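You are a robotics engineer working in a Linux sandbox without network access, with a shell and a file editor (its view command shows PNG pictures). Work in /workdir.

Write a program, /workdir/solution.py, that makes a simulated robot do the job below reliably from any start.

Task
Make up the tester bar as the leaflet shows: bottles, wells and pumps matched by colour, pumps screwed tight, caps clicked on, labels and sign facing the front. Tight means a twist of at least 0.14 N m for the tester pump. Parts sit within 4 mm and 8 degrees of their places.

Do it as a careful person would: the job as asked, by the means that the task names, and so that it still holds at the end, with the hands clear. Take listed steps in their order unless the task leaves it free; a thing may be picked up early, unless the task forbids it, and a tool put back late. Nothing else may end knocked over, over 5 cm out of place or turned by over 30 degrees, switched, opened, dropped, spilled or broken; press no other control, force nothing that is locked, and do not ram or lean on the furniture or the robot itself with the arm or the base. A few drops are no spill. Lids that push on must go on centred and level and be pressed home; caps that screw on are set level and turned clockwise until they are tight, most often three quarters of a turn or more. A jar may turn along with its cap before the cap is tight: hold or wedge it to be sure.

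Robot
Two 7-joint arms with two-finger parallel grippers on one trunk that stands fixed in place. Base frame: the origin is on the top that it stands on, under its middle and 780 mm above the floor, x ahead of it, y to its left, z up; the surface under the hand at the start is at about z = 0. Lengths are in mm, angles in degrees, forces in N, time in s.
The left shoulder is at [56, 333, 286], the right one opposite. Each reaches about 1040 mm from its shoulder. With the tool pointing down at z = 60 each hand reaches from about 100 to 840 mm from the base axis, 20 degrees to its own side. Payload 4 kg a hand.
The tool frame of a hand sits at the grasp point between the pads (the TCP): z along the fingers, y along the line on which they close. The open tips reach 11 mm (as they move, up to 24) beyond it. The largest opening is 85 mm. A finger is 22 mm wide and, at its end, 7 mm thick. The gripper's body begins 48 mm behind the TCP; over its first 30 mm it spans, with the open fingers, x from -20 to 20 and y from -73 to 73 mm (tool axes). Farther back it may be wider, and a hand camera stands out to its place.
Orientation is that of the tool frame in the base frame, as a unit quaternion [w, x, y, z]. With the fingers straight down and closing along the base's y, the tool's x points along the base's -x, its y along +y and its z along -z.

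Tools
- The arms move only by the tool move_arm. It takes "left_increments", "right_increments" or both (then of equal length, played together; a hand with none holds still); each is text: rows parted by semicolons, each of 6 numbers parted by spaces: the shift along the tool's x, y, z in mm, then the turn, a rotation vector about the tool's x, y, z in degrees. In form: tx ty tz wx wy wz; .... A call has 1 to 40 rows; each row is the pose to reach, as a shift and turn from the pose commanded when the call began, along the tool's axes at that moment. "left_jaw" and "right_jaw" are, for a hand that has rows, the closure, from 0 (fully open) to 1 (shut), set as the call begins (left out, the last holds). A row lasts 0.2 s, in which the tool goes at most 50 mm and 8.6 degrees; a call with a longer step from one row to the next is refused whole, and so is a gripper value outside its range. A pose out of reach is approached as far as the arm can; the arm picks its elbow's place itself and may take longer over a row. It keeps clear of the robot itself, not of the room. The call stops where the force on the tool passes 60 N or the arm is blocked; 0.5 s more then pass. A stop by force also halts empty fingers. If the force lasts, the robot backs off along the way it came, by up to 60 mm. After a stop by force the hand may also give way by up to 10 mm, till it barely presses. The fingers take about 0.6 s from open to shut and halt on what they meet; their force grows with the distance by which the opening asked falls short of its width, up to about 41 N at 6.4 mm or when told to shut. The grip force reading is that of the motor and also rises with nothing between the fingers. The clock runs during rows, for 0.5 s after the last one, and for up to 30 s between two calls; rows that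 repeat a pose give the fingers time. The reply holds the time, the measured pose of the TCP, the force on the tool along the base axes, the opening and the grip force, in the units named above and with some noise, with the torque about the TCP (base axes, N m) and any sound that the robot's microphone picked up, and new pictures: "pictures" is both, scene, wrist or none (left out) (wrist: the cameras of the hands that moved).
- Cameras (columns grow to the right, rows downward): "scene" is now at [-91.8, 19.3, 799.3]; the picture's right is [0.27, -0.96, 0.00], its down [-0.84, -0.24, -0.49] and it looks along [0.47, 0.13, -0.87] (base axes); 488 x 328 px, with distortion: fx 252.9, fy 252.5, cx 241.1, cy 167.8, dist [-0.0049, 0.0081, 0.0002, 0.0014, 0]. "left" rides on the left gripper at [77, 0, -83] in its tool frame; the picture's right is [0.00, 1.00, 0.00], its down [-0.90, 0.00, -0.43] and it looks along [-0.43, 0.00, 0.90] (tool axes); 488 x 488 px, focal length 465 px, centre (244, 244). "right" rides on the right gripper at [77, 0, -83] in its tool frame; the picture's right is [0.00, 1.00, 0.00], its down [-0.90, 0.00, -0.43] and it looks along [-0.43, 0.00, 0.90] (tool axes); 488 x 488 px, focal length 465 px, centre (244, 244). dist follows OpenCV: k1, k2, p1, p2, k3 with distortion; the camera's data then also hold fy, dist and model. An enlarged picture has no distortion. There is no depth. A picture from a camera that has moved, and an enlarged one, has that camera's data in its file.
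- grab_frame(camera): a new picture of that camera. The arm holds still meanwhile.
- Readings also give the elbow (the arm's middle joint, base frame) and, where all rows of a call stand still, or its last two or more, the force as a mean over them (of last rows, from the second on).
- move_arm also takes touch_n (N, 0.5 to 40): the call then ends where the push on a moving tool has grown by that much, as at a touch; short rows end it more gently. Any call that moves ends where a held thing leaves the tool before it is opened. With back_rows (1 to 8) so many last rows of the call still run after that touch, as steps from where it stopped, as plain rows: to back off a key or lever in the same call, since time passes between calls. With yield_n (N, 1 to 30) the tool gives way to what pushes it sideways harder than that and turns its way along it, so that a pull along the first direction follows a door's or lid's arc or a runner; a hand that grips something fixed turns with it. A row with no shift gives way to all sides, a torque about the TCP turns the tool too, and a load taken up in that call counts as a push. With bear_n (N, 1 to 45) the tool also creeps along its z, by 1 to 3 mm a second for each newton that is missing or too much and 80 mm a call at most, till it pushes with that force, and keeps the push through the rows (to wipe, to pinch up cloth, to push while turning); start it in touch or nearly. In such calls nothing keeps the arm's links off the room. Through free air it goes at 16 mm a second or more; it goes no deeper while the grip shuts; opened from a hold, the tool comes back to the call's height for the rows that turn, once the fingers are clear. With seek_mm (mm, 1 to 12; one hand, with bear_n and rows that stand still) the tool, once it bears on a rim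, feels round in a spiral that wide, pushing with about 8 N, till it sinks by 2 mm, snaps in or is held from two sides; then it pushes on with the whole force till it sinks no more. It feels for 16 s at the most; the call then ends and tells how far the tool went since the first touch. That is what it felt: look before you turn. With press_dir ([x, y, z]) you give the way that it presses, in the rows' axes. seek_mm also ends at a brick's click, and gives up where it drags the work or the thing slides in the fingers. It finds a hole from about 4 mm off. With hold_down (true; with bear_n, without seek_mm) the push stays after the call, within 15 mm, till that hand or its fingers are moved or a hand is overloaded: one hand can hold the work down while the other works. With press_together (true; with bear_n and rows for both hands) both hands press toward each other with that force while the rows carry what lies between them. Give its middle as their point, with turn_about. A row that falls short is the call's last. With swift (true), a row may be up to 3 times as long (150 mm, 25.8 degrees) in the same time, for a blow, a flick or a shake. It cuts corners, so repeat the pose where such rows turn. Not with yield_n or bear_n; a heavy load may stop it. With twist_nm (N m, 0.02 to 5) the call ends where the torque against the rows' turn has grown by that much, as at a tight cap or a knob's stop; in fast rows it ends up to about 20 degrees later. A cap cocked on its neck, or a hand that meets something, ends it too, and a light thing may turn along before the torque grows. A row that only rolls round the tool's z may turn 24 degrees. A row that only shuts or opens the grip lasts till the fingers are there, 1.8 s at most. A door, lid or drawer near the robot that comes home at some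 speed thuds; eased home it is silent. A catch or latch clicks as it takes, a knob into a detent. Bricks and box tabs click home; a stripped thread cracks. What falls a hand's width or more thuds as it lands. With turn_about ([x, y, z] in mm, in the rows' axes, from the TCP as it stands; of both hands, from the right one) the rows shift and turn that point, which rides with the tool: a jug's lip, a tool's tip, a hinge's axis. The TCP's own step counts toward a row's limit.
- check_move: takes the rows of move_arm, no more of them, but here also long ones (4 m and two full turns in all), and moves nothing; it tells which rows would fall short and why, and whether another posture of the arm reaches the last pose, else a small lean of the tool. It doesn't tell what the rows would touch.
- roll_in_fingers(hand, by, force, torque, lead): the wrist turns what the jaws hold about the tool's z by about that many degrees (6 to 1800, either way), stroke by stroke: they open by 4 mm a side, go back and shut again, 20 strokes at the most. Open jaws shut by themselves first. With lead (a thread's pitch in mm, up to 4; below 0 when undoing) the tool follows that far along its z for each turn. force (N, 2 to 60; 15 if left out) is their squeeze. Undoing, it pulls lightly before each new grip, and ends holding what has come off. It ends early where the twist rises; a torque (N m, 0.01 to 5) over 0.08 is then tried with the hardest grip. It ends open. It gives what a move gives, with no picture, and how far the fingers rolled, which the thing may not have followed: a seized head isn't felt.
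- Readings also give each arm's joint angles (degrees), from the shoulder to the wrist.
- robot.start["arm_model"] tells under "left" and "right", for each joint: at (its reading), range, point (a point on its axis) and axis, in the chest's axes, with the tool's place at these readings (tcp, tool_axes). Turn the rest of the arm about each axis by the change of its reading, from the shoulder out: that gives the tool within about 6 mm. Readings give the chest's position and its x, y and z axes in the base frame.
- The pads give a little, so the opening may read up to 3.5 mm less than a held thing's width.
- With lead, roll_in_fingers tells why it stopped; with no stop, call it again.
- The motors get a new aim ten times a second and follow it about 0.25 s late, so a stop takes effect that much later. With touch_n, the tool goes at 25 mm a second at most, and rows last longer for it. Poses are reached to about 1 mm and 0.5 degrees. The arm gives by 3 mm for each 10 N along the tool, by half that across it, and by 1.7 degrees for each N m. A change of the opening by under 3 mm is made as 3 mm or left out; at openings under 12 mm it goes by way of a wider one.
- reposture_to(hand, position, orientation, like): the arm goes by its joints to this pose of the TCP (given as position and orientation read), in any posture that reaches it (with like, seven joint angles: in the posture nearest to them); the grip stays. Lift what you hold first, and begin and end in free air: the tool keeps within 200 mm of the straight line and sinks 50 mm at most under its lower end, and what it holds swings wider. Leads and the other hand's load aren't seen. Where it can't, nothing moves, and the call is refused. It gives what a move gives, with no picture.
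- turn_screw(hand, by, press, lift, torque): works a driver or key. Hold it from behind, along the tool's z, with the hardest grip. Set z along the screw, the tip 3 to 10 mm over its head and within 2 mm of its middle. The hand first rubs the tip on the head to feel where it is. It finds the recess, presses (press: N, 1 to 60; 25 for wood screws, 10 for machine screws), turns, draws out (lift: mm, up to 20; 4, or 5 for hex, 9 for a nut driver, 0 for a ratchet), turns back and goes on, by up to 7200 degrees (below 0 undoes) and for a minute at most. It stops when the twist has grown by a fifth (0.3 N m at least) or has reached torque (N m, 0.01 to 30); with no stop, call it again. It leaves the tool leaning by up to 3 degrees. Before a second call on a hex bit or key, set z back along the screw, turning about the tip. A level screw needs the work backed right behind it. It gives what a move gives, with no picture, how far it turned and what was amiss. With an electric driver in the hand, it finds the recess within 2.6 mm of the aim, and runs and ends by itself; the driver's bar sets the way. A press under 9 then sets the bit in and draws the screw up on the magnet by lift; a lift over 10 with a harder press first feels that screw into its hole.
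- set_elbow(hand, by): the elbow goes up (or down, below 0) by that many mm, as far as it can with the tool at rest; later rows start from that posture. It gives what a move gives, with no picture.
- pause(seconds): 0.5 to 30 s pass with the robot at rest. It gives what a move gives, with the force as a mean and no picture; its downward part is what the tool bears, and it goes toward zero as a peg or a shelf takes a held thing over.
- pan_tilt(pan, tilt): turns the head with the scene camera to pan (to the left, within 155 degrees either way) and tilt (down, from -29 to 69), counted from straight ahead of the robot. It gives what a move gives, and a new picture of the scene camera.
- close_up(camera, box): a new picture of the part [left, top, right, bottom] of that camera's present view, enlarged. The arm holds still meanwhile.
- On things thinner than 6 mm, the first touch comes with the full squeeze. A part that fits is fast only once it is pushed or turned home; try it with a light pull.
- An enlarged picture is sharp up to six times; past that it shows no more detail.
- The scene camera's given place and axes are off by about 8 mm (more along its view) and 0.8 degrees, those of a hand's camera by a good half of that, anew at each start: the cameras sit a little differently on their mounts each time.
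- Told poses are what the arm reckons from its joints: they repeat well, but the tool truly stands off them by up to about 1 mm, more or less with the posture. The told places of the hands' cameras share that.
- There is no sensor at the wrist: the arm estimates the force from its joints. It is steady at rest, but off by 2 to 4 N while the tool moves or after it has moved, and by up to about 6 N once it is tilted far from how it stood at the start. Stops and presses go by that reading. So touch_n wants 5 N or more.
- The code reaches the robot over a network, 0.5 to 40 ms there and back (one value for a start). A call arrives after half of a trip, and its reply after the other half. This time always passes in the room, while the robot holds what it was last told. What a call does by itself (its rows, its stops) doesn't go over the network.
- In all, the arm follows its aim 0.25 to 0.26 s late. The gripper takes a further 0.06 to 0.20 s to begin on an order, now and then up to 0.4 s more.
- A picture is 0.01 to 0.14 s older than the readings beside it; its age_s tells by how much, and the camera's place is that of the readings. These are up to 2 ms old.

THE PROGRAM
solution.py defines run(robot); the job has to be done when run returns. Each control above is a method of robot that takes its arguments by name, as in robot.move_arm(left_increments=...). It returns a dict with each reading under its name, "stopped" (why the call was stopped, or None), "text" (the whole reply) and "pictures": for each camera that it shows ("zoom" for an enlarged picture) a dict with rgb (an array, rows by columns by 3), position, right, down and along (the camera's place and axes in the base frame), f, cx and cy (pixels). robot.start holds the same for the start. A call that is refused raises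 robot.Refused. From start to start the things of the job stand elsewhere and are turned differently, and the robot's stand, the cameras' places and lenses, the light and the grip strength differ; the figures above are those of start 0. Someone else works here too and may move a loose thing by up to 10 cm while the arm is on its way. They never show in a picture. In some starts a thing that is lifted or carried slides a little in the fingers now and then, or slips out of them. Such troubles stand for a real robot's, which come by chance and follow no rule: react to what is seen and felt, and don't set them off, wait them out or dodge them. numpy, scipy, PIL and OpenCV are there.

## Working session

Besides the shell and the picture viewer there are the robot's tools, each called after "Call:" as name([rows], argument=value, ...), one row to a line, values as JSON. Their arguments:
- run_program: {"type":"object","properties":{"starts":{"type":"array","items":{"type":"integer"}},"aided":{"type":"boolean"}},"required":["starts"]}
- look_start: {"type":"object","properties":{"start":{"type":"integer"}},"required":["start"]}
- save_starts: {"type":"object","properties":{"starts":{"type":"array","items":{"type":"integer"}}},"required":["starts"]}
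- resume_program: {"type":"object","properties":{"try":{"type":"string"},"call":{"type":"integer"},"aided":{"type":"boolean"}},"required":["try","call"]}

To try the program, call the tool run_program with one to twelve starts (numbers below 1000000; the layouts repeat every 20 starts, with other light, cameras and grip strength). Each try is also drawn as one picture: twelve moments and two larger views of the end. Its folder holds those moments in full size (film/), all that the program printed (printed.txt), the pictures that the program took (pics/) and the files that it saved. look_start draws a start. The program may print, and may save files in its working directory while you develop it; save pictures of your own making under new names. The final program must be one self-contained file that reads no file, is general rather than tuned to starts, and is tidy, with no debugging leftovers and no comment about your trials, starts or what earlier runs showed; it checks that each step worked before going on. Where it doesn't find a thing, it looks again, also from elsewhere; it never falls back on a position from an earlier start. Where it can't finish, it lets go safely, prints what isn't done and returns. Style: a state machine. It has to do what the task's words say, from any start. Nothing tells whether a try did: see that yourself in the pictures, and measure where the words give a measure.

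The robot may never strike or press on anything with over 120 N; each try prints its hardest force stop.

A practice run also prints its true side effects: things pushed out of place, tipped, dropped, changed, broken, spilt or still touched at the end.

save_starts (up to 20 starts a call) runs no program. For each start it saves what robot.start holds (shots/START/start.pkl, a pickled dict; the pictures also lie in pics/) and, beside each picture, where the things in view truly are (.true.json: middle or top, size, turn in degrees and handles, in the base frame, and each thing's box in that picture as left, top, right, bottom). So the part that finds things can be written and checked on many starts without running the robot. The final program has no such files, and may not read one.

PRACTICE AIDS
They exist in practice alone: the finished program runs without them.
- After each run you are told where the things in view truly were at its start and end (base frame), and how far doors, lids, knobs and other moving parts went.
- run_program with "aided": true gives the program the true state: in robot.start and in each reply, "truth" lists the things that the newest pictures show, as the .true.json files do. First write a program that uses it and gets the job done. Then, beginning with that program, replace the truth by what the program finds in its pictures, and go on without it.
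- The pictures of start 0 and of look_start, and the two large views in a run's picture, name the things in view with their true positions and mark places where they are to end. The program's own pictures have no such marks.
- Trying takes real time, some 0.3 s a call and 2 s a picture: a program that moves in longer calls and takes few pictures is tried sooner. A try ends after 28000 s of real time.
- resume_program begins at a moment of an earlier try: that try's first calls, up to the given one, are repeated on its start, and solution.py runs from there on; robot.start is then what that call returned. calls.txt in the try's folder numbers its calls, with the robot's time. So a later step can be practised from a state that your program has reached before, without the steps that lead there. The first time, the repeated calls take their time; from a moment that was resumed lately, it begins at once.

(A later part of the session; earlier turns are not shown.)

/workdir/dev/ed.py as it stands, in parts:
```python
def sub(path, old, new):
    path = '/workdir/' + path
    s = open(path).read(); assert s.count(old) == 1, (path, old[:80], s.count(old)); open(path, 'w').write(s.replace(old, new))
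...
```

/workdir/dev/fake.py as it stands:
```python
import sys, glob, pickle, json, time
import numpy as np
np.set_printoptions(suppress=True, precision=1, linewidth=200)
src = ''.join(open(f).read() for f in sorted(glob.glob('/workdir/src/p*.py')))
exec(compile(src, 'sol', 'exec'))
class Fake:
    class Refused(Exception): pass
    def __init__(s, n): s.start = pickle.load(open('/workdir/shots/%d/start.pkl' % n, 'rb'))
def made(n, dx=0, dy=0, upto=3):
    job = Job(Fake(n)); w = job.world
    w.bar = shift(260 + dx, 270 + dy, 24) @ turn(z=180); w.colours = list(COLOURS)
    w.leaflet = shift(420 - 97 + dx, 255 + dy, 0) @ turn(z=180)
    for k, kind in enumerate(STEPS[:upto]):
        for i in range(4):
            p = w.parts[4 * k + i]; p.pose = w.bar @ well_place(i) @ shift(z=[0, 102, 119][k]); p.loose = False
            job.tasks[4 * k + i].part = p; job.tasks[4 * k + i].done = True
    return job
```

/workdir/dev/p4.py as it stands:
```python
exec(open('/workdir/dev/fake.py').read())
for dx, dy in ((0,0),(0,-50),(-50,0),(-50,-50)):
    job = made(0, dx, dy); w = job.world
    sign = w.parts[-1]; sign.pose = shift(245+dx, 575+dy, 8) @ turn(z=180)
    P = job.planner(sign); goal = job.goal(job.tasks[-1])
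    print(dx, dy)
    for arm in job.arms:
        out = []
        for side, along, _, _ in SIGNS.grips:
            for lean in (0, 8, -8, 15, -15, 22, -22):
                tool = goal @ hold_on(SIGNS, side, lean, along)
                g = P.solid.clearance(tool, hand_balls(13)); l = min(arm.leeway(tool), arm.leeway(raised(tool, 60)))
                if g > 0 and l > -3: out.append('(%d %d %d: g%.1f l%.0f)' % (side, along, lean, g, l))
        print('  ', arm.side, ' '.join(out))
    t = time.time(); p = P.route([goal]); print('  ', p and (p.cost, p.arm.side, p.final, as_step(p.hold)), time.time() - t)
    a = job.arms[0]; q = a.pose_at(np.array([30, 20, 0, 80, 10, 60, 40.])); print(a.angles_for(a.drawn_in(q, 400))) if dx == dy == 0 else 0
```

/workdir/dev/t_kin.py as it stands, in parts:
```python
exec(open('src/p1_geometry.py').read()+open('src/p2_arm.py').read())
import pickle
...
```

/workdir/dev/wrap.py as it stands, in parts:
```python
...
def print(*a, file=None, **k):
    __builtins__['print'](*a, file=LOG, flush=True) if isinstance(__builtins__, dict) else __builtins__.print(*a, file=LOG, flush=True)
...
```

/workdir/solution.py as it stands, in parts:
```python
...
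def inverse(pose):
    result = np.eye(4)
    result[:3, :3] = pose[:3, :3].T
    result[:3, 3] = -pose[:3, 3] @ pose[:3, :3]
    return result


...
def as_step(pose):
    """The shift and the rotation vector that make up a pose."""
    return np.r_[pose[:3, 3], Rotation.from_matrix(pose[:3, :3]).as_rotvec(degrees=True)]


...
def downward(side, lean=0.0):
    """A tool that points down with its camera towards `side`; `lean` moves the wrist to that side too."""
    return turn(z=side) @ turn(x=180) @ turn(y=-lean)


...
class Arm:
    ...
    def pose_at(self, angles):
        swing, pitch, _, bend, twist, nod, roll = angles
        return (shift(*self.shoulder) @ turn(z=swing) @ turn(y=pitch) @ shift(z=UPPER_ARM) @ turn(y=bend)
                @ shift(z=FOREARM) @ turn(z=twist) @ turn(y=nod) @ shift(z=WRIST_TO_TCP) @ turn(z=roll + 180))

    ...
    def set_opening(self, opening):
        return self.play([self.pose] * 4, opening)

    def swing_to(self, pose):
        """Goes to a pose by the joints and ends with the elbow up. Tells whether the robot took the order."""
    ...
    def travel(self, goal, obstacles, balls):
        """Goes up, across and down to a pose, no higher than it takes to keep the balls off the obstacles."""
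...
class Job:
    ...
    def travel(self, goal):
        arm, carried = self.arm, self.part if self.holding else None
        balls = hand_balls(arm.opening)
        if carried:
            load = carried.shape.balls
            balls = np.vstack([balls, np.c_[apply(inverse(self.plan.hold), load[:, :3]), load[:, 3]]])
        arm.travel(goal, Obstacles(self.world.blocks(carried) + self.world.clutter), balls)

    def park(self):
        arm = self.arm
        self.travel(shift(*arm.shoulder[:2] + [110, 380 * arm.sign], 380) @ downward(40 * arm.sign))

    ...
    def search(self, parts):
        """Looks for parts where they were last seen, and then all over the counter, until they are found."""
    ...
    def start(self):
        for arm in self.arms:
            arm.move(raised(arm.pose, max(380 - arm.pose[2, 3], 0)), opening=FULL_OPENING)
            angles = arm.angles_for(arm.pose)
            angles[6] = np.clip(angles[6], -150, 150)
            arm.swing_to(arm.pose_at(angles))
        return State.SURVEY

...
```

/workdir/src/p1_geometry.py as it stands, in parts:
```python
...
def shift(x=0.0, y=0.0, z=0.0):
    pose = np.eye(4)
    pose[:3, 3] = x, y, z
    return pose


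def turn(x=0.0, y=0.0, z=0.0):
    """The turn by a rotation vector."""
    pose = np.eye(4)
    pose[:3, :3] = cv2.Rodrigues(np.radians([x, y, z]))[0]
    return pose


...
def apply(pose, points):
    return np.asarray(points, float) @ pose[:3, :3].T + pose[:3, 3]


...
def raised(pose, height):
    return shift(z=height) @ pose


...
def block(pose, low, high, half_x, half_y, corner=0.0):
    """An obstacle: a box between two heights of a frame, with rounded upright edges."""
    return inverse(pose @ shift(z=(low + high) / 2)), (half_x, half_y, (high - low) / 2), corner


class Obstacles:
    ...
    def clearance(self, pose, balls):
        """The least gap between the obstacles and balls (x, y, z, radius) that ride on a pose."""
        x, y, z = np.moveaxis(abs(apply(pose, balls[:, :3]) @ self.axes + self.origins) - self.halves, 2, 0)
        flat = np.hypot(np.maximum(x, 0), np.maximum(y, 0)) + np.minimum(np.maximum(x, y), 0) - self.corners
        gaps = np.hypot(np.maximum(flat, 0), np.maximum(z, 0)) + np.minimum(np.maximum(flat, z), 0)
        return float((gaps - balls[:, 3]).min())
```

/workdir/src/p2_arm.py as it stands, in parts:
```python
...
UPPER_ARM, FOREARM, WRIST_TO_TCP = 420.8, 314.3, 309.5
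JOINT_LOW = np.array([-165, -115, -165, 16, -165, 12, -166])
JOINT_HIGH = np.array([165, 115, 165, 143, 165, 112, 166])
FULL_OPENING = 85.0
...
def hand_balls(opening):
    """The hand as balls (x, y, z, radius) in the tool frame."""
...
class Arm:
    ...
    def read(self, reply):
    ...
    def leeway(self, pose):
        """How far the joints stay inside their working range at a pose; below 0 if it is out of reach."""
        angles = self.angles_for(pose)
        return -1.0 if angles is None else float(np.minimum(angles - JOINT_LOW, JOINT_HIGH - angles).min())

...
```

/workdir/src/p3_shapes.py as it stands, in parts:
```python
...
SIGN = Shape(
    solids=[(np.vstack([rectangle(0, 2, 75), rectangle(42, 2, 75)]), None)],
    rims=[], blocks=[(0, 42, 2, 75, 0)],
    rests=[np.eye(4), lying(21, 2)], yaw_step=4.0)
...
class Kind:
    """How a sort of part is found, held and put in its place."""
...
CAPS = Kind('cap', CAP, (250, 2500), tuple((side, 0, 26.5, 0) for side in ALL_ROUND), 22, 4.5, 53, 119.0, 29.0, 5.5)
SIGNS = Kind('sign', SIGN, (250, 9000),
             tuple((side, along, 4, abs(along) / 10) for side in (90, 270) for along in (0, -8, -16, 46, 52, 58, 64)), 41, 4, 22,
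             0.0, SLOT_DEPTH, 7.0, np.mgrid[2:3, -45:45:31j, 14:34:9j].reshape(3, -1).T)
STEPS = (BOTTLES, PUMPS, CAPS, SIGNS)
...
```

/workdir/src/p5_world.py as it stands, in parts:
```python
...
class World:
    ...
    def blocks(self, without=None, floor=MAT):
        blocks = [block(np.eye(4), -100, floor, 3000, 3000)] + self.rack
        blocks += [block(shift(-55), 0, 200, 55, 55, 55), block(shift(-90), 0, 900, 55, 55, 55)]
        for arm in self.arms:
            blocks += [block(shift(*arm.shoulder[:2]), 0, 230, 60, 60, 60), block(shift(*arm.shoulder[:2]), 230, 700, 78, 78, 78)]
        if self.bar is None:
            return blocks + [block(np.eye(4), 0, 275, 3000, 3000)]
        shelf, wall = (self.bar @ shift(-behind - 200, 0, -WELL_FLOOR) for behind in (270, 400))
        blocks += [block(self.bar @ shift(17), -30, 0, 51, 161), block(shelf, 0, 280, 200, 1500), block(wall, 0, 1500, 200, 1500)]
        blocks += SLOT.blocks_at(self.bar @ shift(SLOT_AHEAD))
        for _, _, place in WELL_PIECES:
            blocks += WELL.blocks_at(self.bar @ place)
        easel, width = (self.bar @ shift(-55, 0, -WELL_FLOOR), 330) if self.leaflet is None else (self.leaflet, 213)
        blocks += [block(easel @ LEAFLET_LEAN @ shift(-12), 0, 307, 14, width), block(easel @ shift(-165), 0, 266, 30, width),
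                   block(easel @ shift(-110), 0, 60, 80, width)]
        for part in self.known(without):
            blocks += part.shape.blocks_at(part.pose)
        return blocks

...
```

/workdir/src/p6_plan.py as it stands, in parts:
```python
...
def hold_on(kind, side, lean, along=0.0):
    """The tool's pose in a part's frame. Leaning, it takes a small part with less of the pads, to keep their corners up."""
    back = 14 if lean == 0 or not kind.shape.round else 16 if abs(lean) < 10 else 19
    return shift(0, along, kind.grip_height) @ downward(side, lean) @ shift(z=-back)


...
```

View /workdir/start0/pics/000_scene.png

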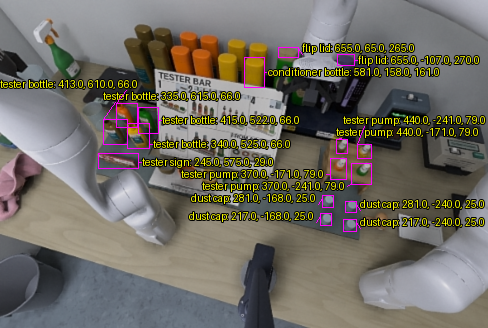

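```bash
cd /workdir && cat > dev/p5.py <<'E'
exec(open('/workdir/dev/fake.py').read())
for dx, dy in ((-50,0),(-50,-50)):
    job = made(0, dx, dy); w = job.world
    sign = w.parts[-1]; sign.pose = shift(245+dx, 575+dy, 8) @ turn(z=180)
    goal = job.goal(job.tasks[-1])
    B = w.blocks(sign)
    robot = Obstacles(B[1:7]); rest = Obstacles(B[:1] + B[7:])
    arm = job.arms[0]
    print(dx, dy)
    for side in (270,):
      for along in (-24,-16,-8,-4,0,4,8,40,52,58,62,66,70):
        out = []
        for lean in (-30,-22,-15,-12,-8,-4,0,4,8,12,15,22,30):
            tool = goal @ hold_on(SIGNS, side, lean, along)
            out.append('%3.0f/%3.0f/%2.0f' % (rest.clearance(tool, hand_balls(13)), min(robot.clearance(tool, hand_balls(13)),99), min(arm.leeway(tool), arm.leeway(raised(tool, 60)))))
        print(side, '%3d' % along, ' '.join(out))
E
python3 dev/p5.py; grep -n "" dev/ex8.py | head -40; cat runs/015_start0/printed.txt | head -40
```

```text
-50 0
270 -24 -13/ -6/-3  -4/-20/11  -3/-28/24  -4/-30/30  -5/-28/37 -10/-24/45 -14/-24/40 -17/-30/32 -18/-31/23 -16/-31/11 -18/-30/-3 -16/-29/-1  -9/-29/-1
270 -16 -16/ -0/-3 -10/-16/10  -1/-26/23   1/-28/29  -2/-28/36  -4/-24/44  -7/-21/41 -12/-29/33 -15/-31/25 -18/-31/16 -16/-31/ 6 -17/-28/-1 -14/-29/-1
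270  -8 -17/  6/-4 -15/-12/ 9  -7/-23/22  -3/-26/28   3/-28/35   1/-24/42  -1/-20/42  -6/-27/35  -9/-31/27 -14/-31/18 -16/-31/11 -16/-28/-1 -16/-29/-1
270  -4 -17/  9/-4 -16/ -9/ 9 -10/-21/22  -6/-25/27  -0/-28/34   4/-24/42   1/-20/43  -2/-26/35  -7/-31/28 -12/-31/19 -14/-31/12 -16/-29/-1 -16/-28/-1
270   0 -16/ 12/-4 -16/ -6/ 8 -12/-19/21  -9/-24/27  -4/-28/34   1/-24/41   5/-20/44   1/-24/36  -4/-30/28  -9/-31/20 -12/-31/13 -16/-30/-5 -16/-27/-1
270   4 -16/ 15/-5 -16/ -4/ 8 -14/-17/21 -12/-22/26  -7/-26/33  -2/-24/41   1/-20/44   4/-23/37  -0/-30/29  -6/-31/21 -10/-31/14 -16/-30/-1 -17/-25/-1
270   8 -16/ 17/-5 -16/ -1/ 7 -16/-15/20 -14/-20/26  -9/-25/33  -6/-24/40  -1/-20/45   1/-21/37   3/-29/30  -3/-31/22  -7/-31/16 -15/-31/-7 -17/-26/-1
270  40  -4/ 34/-5  -6/ 24/ 4 -10/  7/16 -13/ -0/22 -17/ -9/29 -17/-16/36 -17/-20/43 -17/-15/42 -17/-18/35 -15/-27/28 -12/-30/23  -7/-31/ 9  -5/-31/-5
270  52 -12/ 42/-5  -3/ 30/ 3  -4/ 16/15  -5/  9/20  -7/ -0/27 -11/ -9/34 -15/-16/41 -18/-15/44 -18/-12/37 -17/-23/30 -18/-28/25 -15/-31/12  -9/-31/-7
270  58 -15/ 46/-5  -7/ 34/ 2  -0/ 21/14  -2/ 14/20  -4/  4/27  -6/ -5/34 -11/-12/41 -15/-15/45 -18/ -9/38 -18/-21/31 -16/-27/26 -17/-31/13 -12/-31/-4
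270  62 -16/ 48/-4 -10/ 36/ 2  -1/ 24/14   1/ 17/19  -2/  7/26  -4/ -2/33  -7/-10/40 -12/-14/45 -15/ -9/39 -18/-19/32 -16/-26/27 -17/-31/14 -14/-31/-2
270  66 -16/ 51/-4 -13/ 39/ 1  -4/ 28/14   1/ 20/19   1/ 10/26  -1/  1/33  -4/ -7/39  -8/-13/46 -12/ -9/39 -16/-17/33 -16/-24/27 -16/-31/15 -16/-31/-1
270  70 -17/ 54/-4 -15/ 41/ 1  -7/ 31/13  -3/ 23/18   3/ 13/25   1/  4/32  -1/ -4/39  -6/-11/46  -9/ -9/40 -14/-15/33 -16/-23/28 -16/-31/16 -16/-31/ 1
-50 -50
270 -24 -13/ 26/-5  -4/ 13/ 5  -3/ -4/18  -4/-10/23  -5/-17/31 -10/-23/38 -14/-20/45 -17/-17/40 -18/-24/33 -16/-30/26 -18/-31/20 -16/-31/ 4  -9/-30/-1
270 -16 -16/ 30/-5 -10/ 19/ 5  -1/  2/17   1/ -4/22  -2/-12/30  -4/-19/37  -7/-20/44 -12/-17/41 -15/-21/34 -18/-29/27 -16/-31/22 -17/-31/ 7 -14/-31/-1
270  -8 -17/ 35/-5 -15/ 25/ 4  -7/  8/16  -3/  1/22   3/ -7/29   1/-15/36  -1/-20/43  -6/-15/43  -9/-17/36 -14/-26/29 -16/-30/23 -16/-31/ 9 -16/-31/-4
270  -4 -17/ 38/-5 -16/ 27/ 3 -10/ 11/16  -6/  4/21  -0/ -5/28   4/-12/35   1/-19/42  -2/-15/43  -7/-15/36 -12/-25/29 -14/-30/24 -16/-31/11 -16/-31/-11
270   0 -16/ 40/-5 -16/ 29/ 3 -12/ 15/15  -9/  7/21  -4/ -2/28   1/-10/35   5/-17/42   1/-15/44  -4/-13/37  -9/-24/30 -12/-29/25 -16/-31/12 -16/-31/-8
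270   4 -16/ 43/-5 -16/ 32/ 3 -14/ 18/15 -12/ 10/20  -7/  1/27  -2/ -7/34   1/-15/41   4/-15/44  -0/-11/37  -6/-22/31 -10/-28/25 -16/-31/12 -17/-31/-6
270   8 -16/ 46/-5 -16/ 34/ 2 -16/ 21/14 -14/ 14/20  -9/  4/27  -6/ -5/34  -1/-12/41   1/-15/45   3/ -9/38  -3/-21/31  -7/-27/26 -15/-31/13 -17/-31/-4
270  40  -4/ 68/-3  -6/ 55/-1 -10/ 46/11 -13/ 40/16 -17/ 30/23 -17/ 20/30 -17/ 10/36 -17/  2/43 -17/ -3/42 -15/ -3/36 -12/-14/31  -7/-29/20  -5/-31/ 6
270  52 -12/ 78/-3  -3/ 65/-2  -4/ 54/10  -5/ 50/15  -7/ 40/22 -11/ 30/28 -15/ 20/35 -18/ 11/42 -18/  5/44 -17/  2/38 -18/ -7/33 -15/-26/22  -9/-31/ 9
270  58 -15/ 82/-3  -7/ 69/-2  -0/ 58/ 9  -2/ 54/14  -4/ 45/21  -6/ 35/28 -11/ 25/34 -15/ 16/41 -18/  9/45 -18/  5/38 -16/ -3/34 -17/-24/23 -12/-31/10
270  62 -16/ 86/-3 -10/ 72/-3  -1/ 61/ 9   1/ 57/14  -2/ 49/21  -4/ 38/27  -7/ 28/34 -12/ 19/40 -15/ 12/45 -18/  8/39 -16/ -1/34 -17/-22/24 -14/-31/11
270  66 -16/ 89/-3 -13/ 75/-3  -4/ 64/ 8   1/ 60/13   1/ 53/20  -1/ 42/27  -4/ 32/33  -8/ 22/40 -12/ 15/46 -16/ 10/39 -16/  2/35 -16/-21/24 -16/-31/12
270  70 -17/ 92/-3 -15/ 79/-3  -7/ 67/ 8  -3/ 63/13   3/ 56/20   1/ 45/26  -1/ 35/33  -6/ 26/39  -9/ 18/46 -14/ 13/40 -16/  5/35 -16/-19/25 -16/-31/12
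1:
2:def run(robot):
3:    job = Job(robot); job.start()
4:    job.world.bar = shift(260, 270, 24) @ turn(z=180)
5:    def probe(arm, poses, tag):
6:        origin = inverse(arm.pose)
7:        rows = '; '.join(' '.join('%.2f' % v for v in as_step(origin @ p)) for p in poses)
8:        r = robot.check_move(**{arm.side + '_increments': rows})
9:        print(tag, {k: v for k, v in r.items() if not k.startswith(('left', 'right', 'chest', 'head', 'clock', 'text', 'pictures'))}, r['text'][:420])
10:    R, L = job.arms
11:    job.arm = R; job.park(); job.arm = L
12:    print(R.angles)
13:    for tag, side, lean, a, b in (('L base lean', 60, -37, (330, -60, 100), (200, -285, 100)), ('L base vert', 0, 0, (300, -300, 200), (100, -320, 200)),
14:                                  ('L mast lean', 0, -45, (350, -10, 100), (100, -10, 100)), ('L mast vert', 0, 0, (250, 0, 120), (0, 0, 120))):
15:        job.travel(shift(a[0], a[1], 260) @ downward(side, lean))
16:        poses = [shift(*(np.array(a) + (np.array(b) - a) * k / 25)) @ downward(side, lean) for k in range(26)]
17:        probe(L, poses, tag)
18:    r = robot.pan_tilt(pan=0, tilt=69)
19:    job.travel(shift(350, 0, 400) @ downward(0, 40)); robot.grab_frame(camera='left')
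20:    job.travel(shift(350, -120, 330) @ downward(35, 50)); robot.grab_frame(camera='left')
[-71.7  11.1  -2.5  80.6   0.1  88.4 -34.5]
L base lean {'stopped': None, 'truth': [{'name': 'tester bottle', 'centre': [335.0, 615.0, 66.0], 'size': [48.0, 32.0, 116.0], 'yaw': -82.0, 'tilt': 0, 'foot_top_z': [8.0, 124.0]}, {'name': 'tester bottle', 'centre': [413.0, 610.0, 66.0], 'size': [48.0, 32.0, 116.0], 'yaw': -104.0, 'tilt': 0, 'foot_top_z': [8.0, 124.0]}, {'name': 'tester bottle', 'centre': [340.0, 525.0, 66.0], 'size': [48.0, 32.0, 116.0], 'yaw': -70.0, 'tilt': 0, 'foot_top_z': [8.0, 124.0]}, {'name': 'tester bottle', 'centre': [415.0, 522.0, 66.0], 'size': [48.0, 32.0, 116.0], 'yaw': -96.0, 'tilt': 0, 'foot_top_z': [8.0, 124.0]}, {'name': 'tester sign', 'centre': [245.0, 575.0, 29.0], 'size': [150.0, 4.0, 42.0], 'yaw': -90.0, 'tilt': 0, 'foot_top_z': [8.0, 50.0]}, {'name': 'tester pump', 'centre': [440.0, -171.0, 79.0], 'size': [30.0, 30.0, 131.0], 'yaw': -90.0, 'tilt': 0, 'foot_top_z': [13.0, 144.0]}, {'name': 'dust cap', 'centre': [217.0, -168.0, 25.0], 'size': [26.0, 26.0, 34.0], 'yaw': 180.0, 'tilt': 0, 'foot_top_z': [8.0, 42.0]}, {'name': 'tester pump', 'centre': [370.0, -171.0, 79.0], 'size': [30.0, 30.0, 131.0], 'yaw': -90.0, 'tilt': 0, 'foot_top_z': [13.0, 144.0]}, {'name': 'dust cap', 'centre': [217.0, -240.0, 25.0], 'size': [26.0, 26.0, 34.0], 'yaw': 180.0, 'tilt': 0, 'foot_top_z': [8.0, 42.0]}, {'name': 'tester pump', 'centre': [440.0, -241.0, 79.0], 'size': [30.0, 30.0, 131.0], 'yaw': -90.0, 'tilt': 0, 'foot_top_z': [13.0, 144.0]}, {'name': 'dust cap', 'centre': [281.0, -168.0, 25.0], 'size': [26.0, 26.0, 34.0], 'yaw': 180.0, 'tilt': 0, 'foot_top_z': [8.0, 42.0]}, {'name': 'tester pump', 'centre': [370.0, -241.0, 79.0], 'size': [30.0, 30.0, 131.0], 'yaw': -90.0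, 'tilt': 0, 'foot_top_z': [13.0, 144.0]}, {'name': 'dust cap', 'centre': [281.0, -240.0, 25.0], 'size': [26.0, 26.0, 34.0], 'yaw': 180.0, 'tilt': 0, 'foot_top_z': [8.0, 42.0]}, {'name': 'kit board', 'centre': [345.0, 200.0, 49.0], 'size': [956.0, 320.0, 98.0], 'yaw': -90.0, 'tilt': 0, 'foot_top_z': [0.0, 98.0]}, {'name': 'flip lid', 'centre': [655.0, -107.0, 270.0], 'handles': [[635.0, -107.0, 267.0]], 'moves': 'turns', 'axis': [0.04, 1.0, 0.0], 'pivot': [673.0, -108.0, 266.0], 'now': -0.0, 'shut_open': [0.0, 165.0]}, {'name': 'shampoo bottle', 'centre': [655.0, -107.0, 160.0], 'size': [67.0, 38.0, 211.0], 'yaw': -92.0, 'tilt': 0, 'foot_top_z': [55.0, 266.0]}]} left hand would fall short: row 16, 17, 18, 19, 20, 21, 22, 23, 24, 25, 26 (row 16: the arm would meet the other arm; short by 12.0 mm and 0.0 degrees; no clear posture reaches the last pose from here; it does with the tool turned by [-26.0, 15.0, 0.0] degrees about the base axes)
L base vert {'stopped': None, 'truth': [{'name': 'tester bottle', 'centre': [335.0, 615.0, 66.0], 'size': [48.0, 32.0, 116.0], 'yaw': -82.0, 'tilt': 0, 'foot_top_z': [8.0, 124.0]}, {'name': 'tester bottle', 'centre': [413.0, 610.0, 66.0], 'size': [48.0, 32.0, 116.0], 'yaw': -104.0, 'tilt': 0, 'foot_top_z': [8.0, 124.0]}, {'name': 'tester bottle', 'centre': [340.0, 525.0, 66.0], 'size': [48.0, 32.0, 116.0], 'yaw': -70.0, 'tilt': 0, 'foot_top_z': [8.0, 124.0]}, {'name': 'tester bottle', 'centre': [415.0, 522.0, 66.0], 'size': [48.0, 32.0, 116.0], 'yaw': -96.0, 'tilt': 0, 'foot_top_z': [8.0, 124.0]}, {'name': 'tester sign', 'centre': [245.0, 575.0, 29.0], 'size': [150.0, 4.0, 42.0], 'yaw': -90.0, 'tilt': 0, 'foot_top_z': [8.0, 50.0]}, {'name': 'tester pump', 'centre': [440.0, -171.0, 79.0], 'size': [30.0, 30.0, 131.0], 'yaw': -90.0, 'tilt':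 0, 'foot_top_z': [13.0, 144.0]}, {'name': 'dust cap', 'centre': [217.0, -168.0, 25.0], 'size': [26.0, 26.0, 34.0], 'yaw': 180.0, 'tilt': 0, 'foot_top_z': [8.0, 42.0]}, {'name': 'tester pump', 'centre': [370.0, -171.0, 79.0], 'size': [30.0, 30.0, 131.0], 'yaw': -90.0, 'tilt': 0, 'foot_top_z': [13.0, 144.0]}, {'name': 'dust cap', 'centre': [217.0, -240.0, 25.0], 'size': [26.0, 26.0, 34.0], 'yaw': 180.0, 'tilt': 0, 'foot_top_z': [8.0, 42.0]}, {'name': 'tester pump', 'centre': [440.0, -241.0, 79.0], 'size': [30.0, 30.0, 131.0], 'yaw': -90.0, 'tilt': 0, 'foot_top_z': [13.0, 144.0]}, {'name': 'dust cap', 'centre': [281.0, -168.0, 25.0], 'size': [26.0, 26.0, 34.0], 'yaw': 180.0, 'tilt': 0, 'foot_top_z': [8.0, 42.0]}, {'name': 'tester pump', 'centre': [370.0, -241.0, 79.0], 'size': [30.0, 30.0, 131.0], 'yaw': -90.0, 'tilt': 0, 'foot_top_z': [13.0, 144.0]}, {'name': 'dust cap', 'centre': [281.0, -240.0, 25.0], 'size': [26.0, 26.0, 34.0], 'yaw': 180.0, 'tilt': 0, 'foot_top_z': [8.0, 42.0]}, {'name': 'rubber stamp', 'centre': [250.0, -320.0, 39.0], 'size': [62.0, 32.0, 78.0], 'yaw': -90.0, 'tilt': 0, 'foot_top_z': [0.0, 78.0], 'handles': [[250.0, -320.0, 61.0]]}, {'name': 'block of goods-in forms', 'centre': [265.0, -460.0, 5.0], 'size': [127.0, 77.0, 9.0], 'yaw': -90.0, 'tilt': 0, 'foot_top_z': [0.0, 9.0]}, {'name': 'price checker switch', 'centre': [610.0, -338.0, 210.0], 'handles': [[610.0, -338.0, 212.0]], 'moves': 'slides', 'axis': [0.0, -1.0, 0.0], 'now': 0.0, 'shut_open': [0.0, 14.0]}]} left hand would fall short: row 17, 18, 19, 20, 21, 22, 23, 24, 25, 26 (row 17: the arm would meet the other arm; short by 9.0 mm and 0.0 degrees; no clear posture reaches the last pose from here)
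L mast lean {'stopped': None, 'truth': [{'name': 'tester bottle', 'centre': [335.0, 615.0, 66.0], 'size': [48.0, 32.0, 116.0], 'yaw': -82.0, 'tilt': 0, 'foot_top_z': [8.0, 124.0]}, {'name': 'tester bottle', 'centre': [413.0, 610.0, 66.0], 'size': [48.0, 32.0, 116.0], 'yaw': -104.0, 'tilt': 0, 'foot_top_z': [8.0, 124.0]}, {'name': 'tester bottle', 'centre': [340.0, 525.0, 66.0], 'size': [48.0, 32.0, 116.0], 'yaw': -70.0, 'tilt': 0, 'foot_top_z': [8.0, 124.0]}, {'name': 'tester bottle', 'centre': [415.0, 522.0, 66.0], 'size': [48.0, 32.0, 116.0], 'yaw': -96.0, 'tilt': 0, 'foot_top_z': [8.0, 124.0]}, {'name': 'tester sign', 'centre': [245.0, 575.0, 29.0], 'size': [150.0, 4.0, 42.0], 'yaw': -90.0, 'tilt': 0, 'foot_top_z': [8.0, 50.0]}, {'name': 'tester pump', 'centre': [440.0, -171.0, 79.0], 'size': [30.0, 30.0, 131.0], 'yaw': -90.0, 'tilt': 0, 'foot_top_z': [13.0, 144.0]}, {'name': 'dust cap', 'centre': [217.0, -168.0, 25.0], 'size': [26.0, 26.0, 34.0], 'yaw': 180.0, 'tilt': 0, 'foot_top_z': [8.0, 42.0]}, {'name': 'tester pump', 'centre': [370.0, -171.0, 79.0], 'size': [30.0, 30.0, 131.0], 'yaw': -90.0, 'tilt': 0, 'foot_top_z': [13.0, 144.0]}, {'name': 'dust cap', 'centre': [217.0, -240.0, 25.0], 'size': [26.0, 26.0, 34.0], 'yaw': 180.0, 'tilt': 0, 'foot_top_z': [8.0, 42.0]}, {'name': 'tester pump', 'centre': [440.0, -241.0, 79.0], 'size': [30.0, 30.0, 131.0], 'yaw': -90.0, 'tilt': 0, 'foot_top_z': [13.0, 144.0]}, {'name': 'dust cap', 'centre': [281.0, -168.0, 25.0], 'size': [26.0, 26.0, 34.0], 'yaw': 180.0, 'tilt': 0, 'foot_top_z': [8.0, 42.0]}, {'name': 'tester pump', 'centre': [370.0, -241.0, 79.0], 'size': [30.0, 30.0, 131.0], 'yaw': -90.0, 'tilt': 0, 'foot_top_z': [13.0, 144.0]}, {'name': 'dust cap', 'centre': [281.0, -240.0, 25.0], 'size': [26.0, 26.0, 34.0], 'yaw': 180.0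, 'tilt': 0, 'foot_top_z': [8.0, 42.0]}, {'name': 'kit board', 'centre': [345.0, 200.0, 49.0], 'size': [956.0, 320.0, 98.0], 'yaw': -90.0, 'tilt': 0, 'foot_top_z': [0.0, 98.0]}, {'name': 'conditioner bottle', 'centre': [581.0, 158.0, 161.0], 'size': [62.0, 44.0, 213.0], 'yaw': -89.0, 'tilt': 0, 'foot_top_z': [55.0, 268.0]}, {'name': 'flip lid', 'centre': [655.0, 65.0, 265.0], 'handles': [[635.0, 65.0, 262.0]], 'moves': 'turns', 'axis': [0.04, 1.0, 0.0], 'pivot': [673.0, 64.0, 261.0], 'now': -0.0, 'shut_open': [0.0, 165.0]}]} left hand would fall short: row 14, 15, 16, 17, 18, 19, 20, 21, 22, 23, 24, 25, 26 (row 14: the arm would meet the robot's body; short by 5.0 mm and 0.0 degrees; no clear posture reaches the last pose from here; it does with the tool turned by [21.0, 0.0, 21.0] degrees about the base axes)
L mast vert {'stopped': None, 'truth': [{'name': 'tester bottle', 'centre': [335.0, 615.0, 66.0], 'size': [48.0, 32.0, 116.0], 'yaw': -82.0, 'tilt': 0, 'foot_top_z': [8.0, 124.0]}, {'name': 'tester bottle', 'centre': [413.0, 610.0, 66.0], 'size': [48.0, 32.0, 116.0], 'yaw': -104.0, 'tilt': 0, 'foot_top_z': [8.0, 124.0]}, {'name': 'tester bottle', 'centre': [340.0, 525.0, 66.0], 'size': [48.0, 32.0, 116.0], 'yaw': -70.0, 'tilt': 0, 'foot_top_z': [8.0, 124.0]}, {'name': 'tester bottle', 'centre': [415.0, 522.0, 66.0], 'size': [48.0, 32.0, 116.0], 'yaw': -96.0, 'tilt': 0, 'foot_top_z': [8.0, 124.0]}, {'name': 'tester sign', 'centre': [245.0, 575.0, 29.0], 'size': [150.0, 4.0, 42.0], 'yaw': -90.0, 'tilt': 0, 'foot_top_z': [8.0, 50.0]}, {'name': 'tester pump', 'centre': [440.0, -171.0, 79.0], 'size': [30.0, 30.0, 131.0], 'yaw': -90.0, 'tilt': 0, 'foot_top_z': [13.0, 144.0]}, {'name': 'dust cap', 'centre': [217.0, -168.0, 25.0], 'size': [26.0, 26.0, 34.0], 'yaw': 180.0,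 'tilt': 0, 'foot_top_z': [8.0, 42.0]}, {'name': 'tester pump', 'centre': [370.0, -171.0, 79.0], 'size': [30.0, 30.0, 131.0], 'yaw': -90.0, 'tilt': 0, 'foot_top_z': [13.0, 144.0]}, {'name': 'dust cap', 'centre': [217.0, -240.0, 25.0], 'size': [26.0, 26.0, 34.0], 'yaw': 180.0, 'tilt': 0, 'foot_top_z': [8.0, 42.0]}, {'name': 'tester pump', 'centre': [440.0, -241.0, 79.0], 'size': [30.0, 30.0, 131.0], 'yaw': -90.0, 'tilt': 0, 'foot_top_z': [13.0, 144.0]}, {'name': 'dust cap', 'centre': [281.0, -168.0, 25.0], 'size': [26.0, 26.0, 34.0], 'yaw': 180.0, 'tilt': 0, 'foot_top_z': [8.0, 42.0]}, {'name': 'tester pump', 'centre': [370.0, -241.0, 79.0], 'size': [30.0, 30.0, 131.0], 'yaw': -90.0, 'tilt': 0, 'foot_top_z': [13.0, 144.0]}, {'name': 'dust cap', 'centre': [281.0, -240.0, 25.0], 'size': [26.0, 26.0, 34.0], 'yaw': 180.0, 'tilt': 0, 'foot_top_z': [8.0, 42.0]}, {'name': 'kit board', 'centre': [345.0, 200.0, 49.0], 'size': [956.0, 320.0, 98.0], 'yaw': -90.0, 'tilt': 0, 'foot_top_z': [0.0, 98.0]}, {'name': 'leaflet', 'centre': [422.0, 240.0, 133.0], 'size': [420.0, 193.0, 265.0], 'yaw': -89.0, 'tilt': 0, 'foot_top_z': [0.0, 265.0]}, {'name': 'tester bar', 'centre': [243.0, 270.0, 29.0], 'size': [320.0, 100.0, 42.0], 'yaw': -90.0, 'tilt': 0, 'foot_top_z': [8.0, 50.0]}]} left hand would fall short: row 22, 23, 24, 25, 26 (row 22: the arm would meet the robot's body; short by 7.0 mm and 0.0 degrees; no clear posture reaches the last pose from here; it does with the tool turned by [-21.0, 21.0, 0.0] degrees about the base axes)
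Traceback (most recent call last):
  File "solution.py", line 1687, in run
    job.travel(shift(350, 0, 400) @ downward(0, 40)); robot.grab_frame(camera='left')
    ~~~~~~~~~~^^^^^^^^^^^^^^^^^^^^^^^^^^^^^^^^^^^^^^
  File "solution.py", line 1200, in travel
    arm.travel(goal, Obstacles(self.world.blocks(carried) + self.world.clutter), balls)
    ~~~~~~~~~~^^^^^^^^^^^^^^^^^^^^^^^^^^^^^^^^^^^^^^^^^^^^^^^^^^^^^^^^^^^^^^^^^^^^^^^^^
  File "solution.py", line 272, in travel
    self.go(part_way)
    ~~~~~~~^^^^^^^^^^
  File "solution.py", line 211, in go
    raise Trouble('the %s arm fell short of its aim (%s)' % (self.side, stopped or 'out of reach'))
<run_path>.Trouble: the left arm fell short of its aim (out of reach)
```

```bash
cd /workdir && cat > dev/ex9.py <<'E'

def run(robot):
    import re
    job = Job(robot); job.start()
    job.world.bar = shift(260, 270, 24) @ turn(z=180)
    def probe(arm, poses):
        origin = inverse(arm.pose)
        rows = '; '.join(' '.join('%.2f' % v for v in as_step(origin @ p)) for p in poses)
        t = robot.check_move(**{arm.side + '_increments': rows})['text']
        m = re.search(r'\(row (\d+): ([^;]*); short by ([\d.]+)', t)
        return (int(m.group(1)), m.group(2)[-9:], m.group(3)) if m else 'ok'
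    R, L = job.arms
    job.arm = L; job.park(); job.arm = R
    job.travel(shift(260, 60, 330) @ (turn(z=180) @ downward(270)))
    for name, ang in (('park', None), ('far', [75, 50, 0, 60, 0, 70, 0]), ('back', [120, 45, 0, 60, 0, 75, 0])):
        if ang:
            print(L.swing_to(L.pose_at(np.array(ang, float))))
        print(name, L.angles, L.pose[:3, 3].round())
        for y in (270, 220):
            out = []
            for along, lean in ((0, 0), (-8, -8), (8, 8), (-16, -12), (64, -11), (70, -8)):
                goal = shift(155, y, 24) @ turn(z=180) @ hold_on(SIGNS, 270, lean, along)
                poses = [shift(x=60 - 4 * k) @ raised(goal, 25) for k in range(16)] + [goal]
                out.append(((along, lean), probe(R, poses)))
            print(y, out)
E
cat src/p*.py dev/ex9.py > solution.py
```

```text
(no output)
```

Call:
run_program(starts=[0])

```text
start 0: the program ran to its end; ended at 28 s after 47 calls; force stops 0; side effects: none; picture: runs/016_start0/film.png
truly, at the start (base frame, mm): tester bottle middle [335.0, 615.0, 66.0], turned -82.0 degrees; tester bottle middle [413.0, 610.0, 66.0], turned -104.0 degrees; tester bottle middle [340.0, 525.0, 66.0], turned -70.0 degrees; tester bottle middle [415.0, 522.0, 66.0], turned -96.0 degrees; tester sign middle [245.0, 575.0, 29.0], turned -90.0 degrees; tester pump middle [440.0, -171.0, 79.0], turned -90.0 degrees; dust cap middle [217.0, -168.0, 25.0], turned 180.0 degrees; tester pump middle [370.0, -171.0, 79.0], turned -90.0 degrees; dust cap middle [217.0, -240.0, 25.0], turned 180.0 degrees; tester pump middle [440.0, -241.0, 79.0], turned -90.0 degrees; dust cap middle [281.0, -168.0, 25.0], turned 180.0 degrees; tester pump middle [370.0, -241.0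, 79.0], turned -90.0 degrees; dust cap middle [281.0, -240.0, 25.0], turned 180.0 degrees; flip lid middle [655.0, 65.0, 265.0], turned to -0.0 degrees (shut 0.0, open 165.0); flip lid middle [655.0, -107.0, 270.0], turned to -0.0 degrees (shut 0.0, open 165.0); conditioner bottle middle [581.0, 158.0, 161.0], turned -89.0 degrees
truly, at the end (base frame, mm): tester bottle middle [335.0, 615.0, 66.0], turned -82.0 degrees; tester bottle middle [413.0, 610.0, 66.0], turned -104.0 degrees; tester bottle middle [340.0, 525.0, 66.0], turned -70.0 degrees; tester bottle middle [415.0, 522.0, 66.0], turned -96.0 degrees; tester sign middle [245.0, 575.0, 29.0], turned -90.0 degrees; tester pump middle [440.0, -171.0, 79.0], turned -90.0 degrees; dust cap middle [217.0, -168.0, 25.0], turned 180.0 degrees; tester pump middle [370.0, -171.0, 79.0], turned -90.0 degrees; dust cap middle [217.0, -240.0, 25.0], turned 180.0 degrees; tester pump middle [440.0, -241.0, 79.0], turned -90.0 degrees; dust cap middle [281.0, -168.0, 25.0], turned 180.0 degrees; tester pump middle [370.0, -241.0, 79.0], turned -90.0 degrees; dust cap middle [281.0, -240.0, 25.0], turned 180.0 degrees; kit board middle [345.0, 200.0, 49.0], turned -90.0 degrees; leaflet middle [422.0, 240.0, 133.0], turned -89.0 degrees; hair towel middle [72.0, 878.0, 29.0], its own corners [[171.0, 935.0, 3.0], [51.0, 852.0, 5.0], [-33.0, 941.0, 3.0], [194.0, 868.0, 9.0]], 19% lying open
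truly, parts that move: flip lid turns from 0 (shut) to 165 (open) degrees: -0 at the start, -0 to -0 on the way, -0 at the end; flip lid turns from 0 (shut) to 165 (open) degrees: -0 at the start, -0 to -0 on the way, -0 at the end; flip lid turns from 0 (shut) to 165 (open) degrees: -0 at the start, -0 to -0 on the way, -0 at the end
park [74.3 11.3 -0.5 80.3  0.2 88.6 34. ] [170. 710. 380.]
270 [((0, 0), (14, 'other arm', '7.0')), ((-8, -8), (14, 'other arm', '6.0')), ((8, 8), (14, 'other arm', '4.0')), ((-16, -12), (14, 'other arm', '6.0')), ((64, -11), 'ok'), ((70, -8), 'ok')]
220 [((0, 0), 'ok'), ((-8, -8), 'ok'), ((8, 8), (16, 'other arm', '6.0')), ((-16, -12), 'ok'), ((64, -11), 'ok'), ((70, -8), 'ok')]
True
far [74.5 49.9  1.3 60.2 -0.9 69.9  0.7] [220. 926. 139.]
270 [((0, 0), (14, 'other arm', '7.0')), ((-8, -8), (14, 'other arm', '6.0')), ((8, 8), (14, 'other arm', '4.0')), ((-16, -12), (14, 'other arm', '6.0')), ((64, -11), 'ok'), ((70, -8), 'ok')]
220 [((0, 0), 'ok'), ((-8, -8), 'ok'), ((8, 8), (16, 'other arm', '6.0')), ((-16, -12), 'ok'), ((64, -11), 'ok'), ((70, -8), 'ok')]
True
back [119.3  44.9   2.1  60.2  -1.8  74.9   1.2] [-240.  851.  192.]
270 [((0, 0), (14, 'other arm', '5.0')), ((-8, -8), (15, 'other arm', '7.0')), ((8, 8), (14, 'other arm', '4.0')), ((-16, -12), (14, 'other arm', '5.0')), ((64, -11), 'ok'), ((70, -8), 'ok')]
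220 [((0, 0), 'ok'), ((-8, -8), 'ok'), ((8, 8), 'ok'), ((-16, -12), 'ok'), ((64, -11), 'ok'), ((70, -8), 'ok')]
```

```bash
cd /workdir && cat > dev/ex9.py <<'E'

def run(robot):
    import re
    job = Job(robot); job.start()
    job.world.bar = shift(260, 270, 24) @ turn(z=180)
    def probe(arm, poses):
        origin = inverse(arm.pose)
        rows = '; '.join(' '.join('%.2f' % v for v in as_step(origin @ p)) for p in poses)
        t = robot.check_move(**{arm.side + '_increments': rows})['text']
        m = re.search(r'\(row (\d+): ([^;]*); short by ([\d.]+)', t)
        return '%.0f %s' % (poses[int(m.group(1)) - 1][0, 3] + float(m.group(3)), m.group(2)[-9:]) if m else 'ok'
    R, L = job.arms
    job.arm = L; job.park(); job.arm = R
    print(robot.start['arm_model']['right']['range'])
    for side, opening in ((270, 85), (270, 13), (90, 13)):
        job.travel(shift(260, 200, 330) @ (turn(z=180) @ downward(side)))
        R.set_opening(opening)
        print(side, opening, R.angles)
        for y in (270, 245, 220):
            out = []
            for along, lean, up in ((0, 0, 0), (0, 0, 25), (0, 0, 60), (-8, -8, 0), (8, 8, 0), (64, -11, 0)):
                goal = shift(155, y, 24) @ turn(z=180) @ hold_on(SIGNS, side, lean * (1 if side == 270 else -1), along)
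                poses = [shift(x=50 - 3 * k) @ raised(goal, up) for k in range(36)]
                out.append('%s: %s' % ((along, lean, up), probe(R, poses)))
            print(y, ' | '.join(out))
E
cat src/p*.py dev/ex9.py > solution.py
```

```text
(no output)
```

Call:
run_program(starts=[0])

```text
start 0: the program ran to its end; ended at 40 s after 70 calls; force stops 0; side effects: none; picture: runs/017_start0/film.png
truly, at the start (base frame, mm): tester bottle middle [335.0, 615.0, 66.0], turned -82.0 degrees; tester bottle middle [413.0, 610.0, 66.0], turned -104.0 degrees; tester bottle middle [340.0, 525.0, 66.0], turned -70.0 degrees; tester bottle middle [415.0, 522.0, 66.0], turned -96.0 degrees; tester sign middle [245.0, 575.0, 29.0], turned -90.0 degrees; tester pump middle [440.0, -171.0, 79.0], turned -90.0 degrees; dust cap middle [217.0, -168.0, 25.0], turned 180.0 degrees; tester pump middle [370.0, -171.0, 79.0], turned -90.0 degrees; dust cap middle [217.0, -240.0, 25.0], turned 180.0 degrees; tester pump middle [440.0, -241.0, 79.0], turned -90.0 degrees; dust cap middle [281.0, -168.0, 25.0], turned 180.0 degrees; tester pump middle [370.0, -241.0, 79.0], turned -90.0 degrees; dust cap middle [281.0, -240.0, 25.0], turned 180.0 degrees; flip lid middle [655.0, 65.0, 265.0], turned to -0.0 degrees (shut 0.0, open 165.0); flip lid middle [655.0, -107.0, 270.0], turned to -0.0 degrees (shut 0.0, open 165.0); conditioner bottle middle [581.0, 158.0, 161.0], turned -89.0 degrees
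truly, at the end (base frame, mm): tester bottle middle [335.0, 615.0, 66.0], turned -82.0 degrees; tester bottle middle [413.0, 610.0, 66.0], turned -104.0 degrees; tester bottle middle [340.0, 525.0, 66.0], turned -70.0 degrees; tester bottle middle [415.0, 522.0, 66.0], turned -96.0 degrees; tester sign middle [245.0, 575.0, 29.0], turned -90.0 degrees; tester pump middle [440.0, -171.0, 79.0], turned -90.0 degrees; dust cap middle [217.0, -168.0, 25.0], turned 180.0 degrees; tester pump middle [370.0, -171.0, 79.0], turned -90.0 degrees; dust cap middle [217.0, -240.0, 25.0], turned 180.0 degrees; tester pump middle [440.0, -241.0, 79.0], turned -90.0 degrees; dust cap middle [281.0, -168.0, 25.0], turned 180.0 degrees; tester pump middle [370.0, -241.0, 79.0], turned -90.0 degrees; dust cap middle [281.0, -240.0, 25.0], turned 180.0 degrees; leaflet middle [422.0, 240.0, 133.0], turned -89.0 degrees; tester bar middle [243.0, 270.0, 29.0], turned -90.0 degrees; kit board middle [345.0, 200.0, 49.0], turned -90.0 degrees
truly, parts that move: flip lid turns from 0 (shut) to 165 (open) degrees: -0 at the start, -0 to -0 on the way, -0 at the end; flip lid turns from 0 (shut) to 165 (open) degrees: -0 at the start, -0 to -0 on the way, -0 at the end; flip lid turns from 0 (shut) to 165 (open) degrees: -0 at the start, -0 to -0 on the way, -0 at the end
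[[-175.0, 175.0], [-126.0, 126.0], [-175.0, 175.0], [2.0, 145.0], [-175.0, 175.0], [-117.0, 117.0], [-175.0, 175.0]]
270 85 [ 69.4  36.7  -0.7  50.1   0.6  92.9 -20.8]
270 (0, 0, 0): 163 other arm | (0, 0, 25): 167 other arm | (0, 0, 60): 172 other arm | (-8, -8, 0): 163 other arm | (8, 8, 0): 162 other arm | (64, -11, 0): ok
245 (0, 0, 0): 160 other arm | (0, 0, 25): 164 other arm | (0, 0, 60): 169 other arm | (-8, -8, 0): 154 other arm | (8, 8, 0): 162 other arm | (64, -11, 0): ok
220 (0, 0, 0): 144 other arm | (0, 0, 25): 149 other arm | (0, 0, 60): 155 other arm | (-8, -8, 0): 123 ot's body | (8, 8, 0): 154 other arm | (64, -11, 0): ok
270 13 [ 69.5  37.1  -0.8  49.7   0.3  93.4 -20.8]
270 (0, 0, 0): 165 other arm | (0, 0, 25): 168 other arm | (0, 0, 60): 173 other arm | (-8, -8, 0): 164 other arm | (8, 8, 0): 162 other arm | (64, -11, 0): ok
245 (0, 0, 0): 162 other arm | (0, 0, 25): 165 other arm | (0, 0, 60): 170 other arm | (-8, -8, 0): 154 other arm | (8, 8, 0): 163 other arm | (64, -11, 0): ok
220 (0, 0, 0): 145 other arm | (0, 0, 25): 150 other arm | (0, 0, 60): 156 other arm | (-8, -8, 0): 124 ot's body | (8, 8, 0): 156 other arm | (64, -11, 0): ok
90 13 [ 69.7  37.1  -1.6  49.6   1.2  93.5 158.6]
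270 (0, 0, 0): 147 other arm | (0, 0, 25): 147 other arm | (0, 0, 60): 151 other arm | (-8, -8, 0): 138 ot's body | (8, 8, 0): 158 other arm | (64, -11, 0): ok
245 (0, 0, 0): 122 ot's body | (0, 0, 25): 125 ot's body | (0, 0, 60): 131 other arm | (-8, -8, 0): 116 ot's body | (8, 8, 0): 145 other arm | (64, -11, 0): ok
220 (0, 0, 0): ok | (0, 0, 25): ok | (0, 0, 60): ok | (-8, -8, 0): ok | (8, 8, 0): 116 other arm | (64, -11, 0): ok
```

```bash
cd /workdir && python3 - <<'E'
exec(open('dev/ed.py').read())
sub('src/p2_arm.py', "16, -165, 12, -166]", "16, -165, 12, -172]")
sub('src/p2_arm.py', "143, 165, 112, 166]", "143, 165, 112, 172]")
sub('src/p5_world.py', "0, 230, 60, 60, 60), block(shift(*arm.shoulder[:2]), 230, 700, 78, 78, 78)]", "0, 250, 60, 60, 60), block(shift(*arm.shoulder[:2]), 250, 700, 67, 67, 67)]")
sub('src/p3_shapes.py', """SIGNS = Kind('sign', SIGN, (250, 9000),
             tuple((side, along, 4, abs(along) / 10) for side in (90, 270) for along in (0, -8, -16, 46, 52, 58, 64)), 41, 4, 22,
""", """SIGNS = Kind('sign', SIGN, (250, 9000), tuple((side, along, 4, 0) for side in (90, 270) for along in (0, -8)), 41, 4, 22,
""")
E
python3 dev/p4.py; cat dev/rec.py dev/track.py; ls -la runs/014*/data.pkl runs/013*/data.pkl
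```

```text
0 0
   right (90 0 0: g4.5 l6) (90 -8 8: g3.5 l8) (270 0 0: g4.5 l42) (270 -8 -8: g3.5 l37)
   left 
   (29.77750482910412, 'left', False, array([ -0. ,  -8. ,  55. , 127.3, 127.3,   0. ])) 0.057270050048828125
[30.  11.8  0.  76.1 -0.  92.1 40. ]
0 -50
   right (90 0 0: g4.5 l7) (90 -8 8: g3.5 l9) (270 0 0: g4.5 l43) (270 -8 -8: g3.5 l30)
   left 
   (30.451613305631792, 'left', False, array([ -0. ,  -8. ,  55. , 127.3, 127.3,   0. ])) 0.05447268486022949
-50 0
   right (90 -8 8: g0.3 l2)
   left 
   None 0.14285969734191895
-50 -50
   right (90 0 0: g4.5 l2) (90 -8 8: g3.5 l4) (270 0 0: g1.2 l42) (270 -8 -8: g3.5 l29)
   left 
   (37.11943650799174, 'left', False, array([  -0. ,   -9.9,   54.9, -123.1, -123.1,   -8.6])) 0.04846644401550293
exec(open('/workdir/dev/fake.py').read())
sys.path.insert(0, '/workdir/dev')
from track import records
from sheet import sheet
class FakeArm: pass
KINDS = {k.name: k for k in STEPS}
def view_of(r):
    a = FakeArm(); a.pose, a.opening, a.mount, a.white, a.side = r['pose'], r['opening'], r['mount'], r['white'], r['side']
    return View(a, dict(r['pic'], rgb=cv2.imdecode(r['png'], 1)))
def draw(view, things, zoom=1, box=None):
    im = np.clip(view.rgb * 1.25, 0, 255).astype(np.uint8); x0 = y0 = 0
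    if box: x0, y0, w, h = box; im = im[y0:y0 + h, x0:x0 + w]
    im = cv2.resize(im, None, fx=zoom, fy=zoom, interpolation=cv2.INTER_CUBIC)
    for k, (sh, c, p) in enumerate(things):
        for u in (Outline(view, sh, c, p).pixels - [x0, y0]) * zoom - .5: cv2.circle(im, (int(u[0] * 16), int(u[1] * 16)), 12, (255, 0, 255) if k == 0 else (0, 255, 255), -1, cv2.LINE_AA, 4)
    return im
def firsts(runs, kind):
    for run in runs:
        last = -99
        for r in records(run):
            if r['tag'] == 'grip' and r['kind'] == kind:
                if r['n'] - last > 50: yield run, r
                last = r['n']
import sys, pickle, numpy as np
def records(run):
    with open('/workdir/runs/%s/data.pkl' % run, 'rb') as f:
        while True:
            try: yield pickle.load(f)
            except EOFError: return
if __name__ == '__main__':
    for r in records(sys.argv[1]):
        print(r['n'], r['colour'], r['kind'], [(t['centre'], t['tilt']) for t in r['truth'] if t['name'] == sys.argv[2] and t['centre'][1] > 430])
-rw-r--r-- 1 agent agent 7454895 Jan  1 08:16 runs/014_start1/data.pkl
-rw-r--r-- 1 agent agent 9435577 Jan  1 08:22 runs/014_start11/data.pkl
-rw-r--r-- 1 agent agent 9255294 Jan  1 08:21 runs/014_start3/data.pkl
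-rw-r--r-- 1 agent agent 6720860 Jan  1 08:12 runs/014_start8/data.pklls: cannot access 'runs/013*/data.pkl': No such file or directory
```

```bash
cd /workdir && cat > dev/p5.py <<'E'
exec(open('/workdir/dev/fake.py').read())
job = made(0, -50, 0); w = job.world
goal = job.goal(job.tasks[-1]); B = w.blocks(w.parts[-1]); robot = Obstacles(B[1:7])
for lean, along in ((0, 0), (8, -8)):
    tool = goal @ hold_on(SIGNS, 90, lean, along); balls = hand_balls(13)
    g = [robot.clearance(tool, b[None]) for b in balls]
    for k in np.argsort(g)[:3]: print(lean, balls[k], '%.1f' % g[k], apply(tool, balls[k, :3]))
E
python3 dev/p5.py
```

```text
0 [   0.    0. -305.   48.] -2.6 [155. 270. 384.]
0 [   0.    0. -335.   48.] -2.6 [155. 270. 414.]
0 [   0.    0. -185.   48.] -2.6 [155. 270. 264.]
8 [ -6.   54.3 -67.1  10. ] 0.3 [100.7 272.7 146.2]
8 [ -6.   48.1 -57.4  10. ] 3.0 [106.9 274.  136.5]
8 [ -6.   41.9 -47.6  10. ] 6.2 [113.1 275.4 126.9]
```

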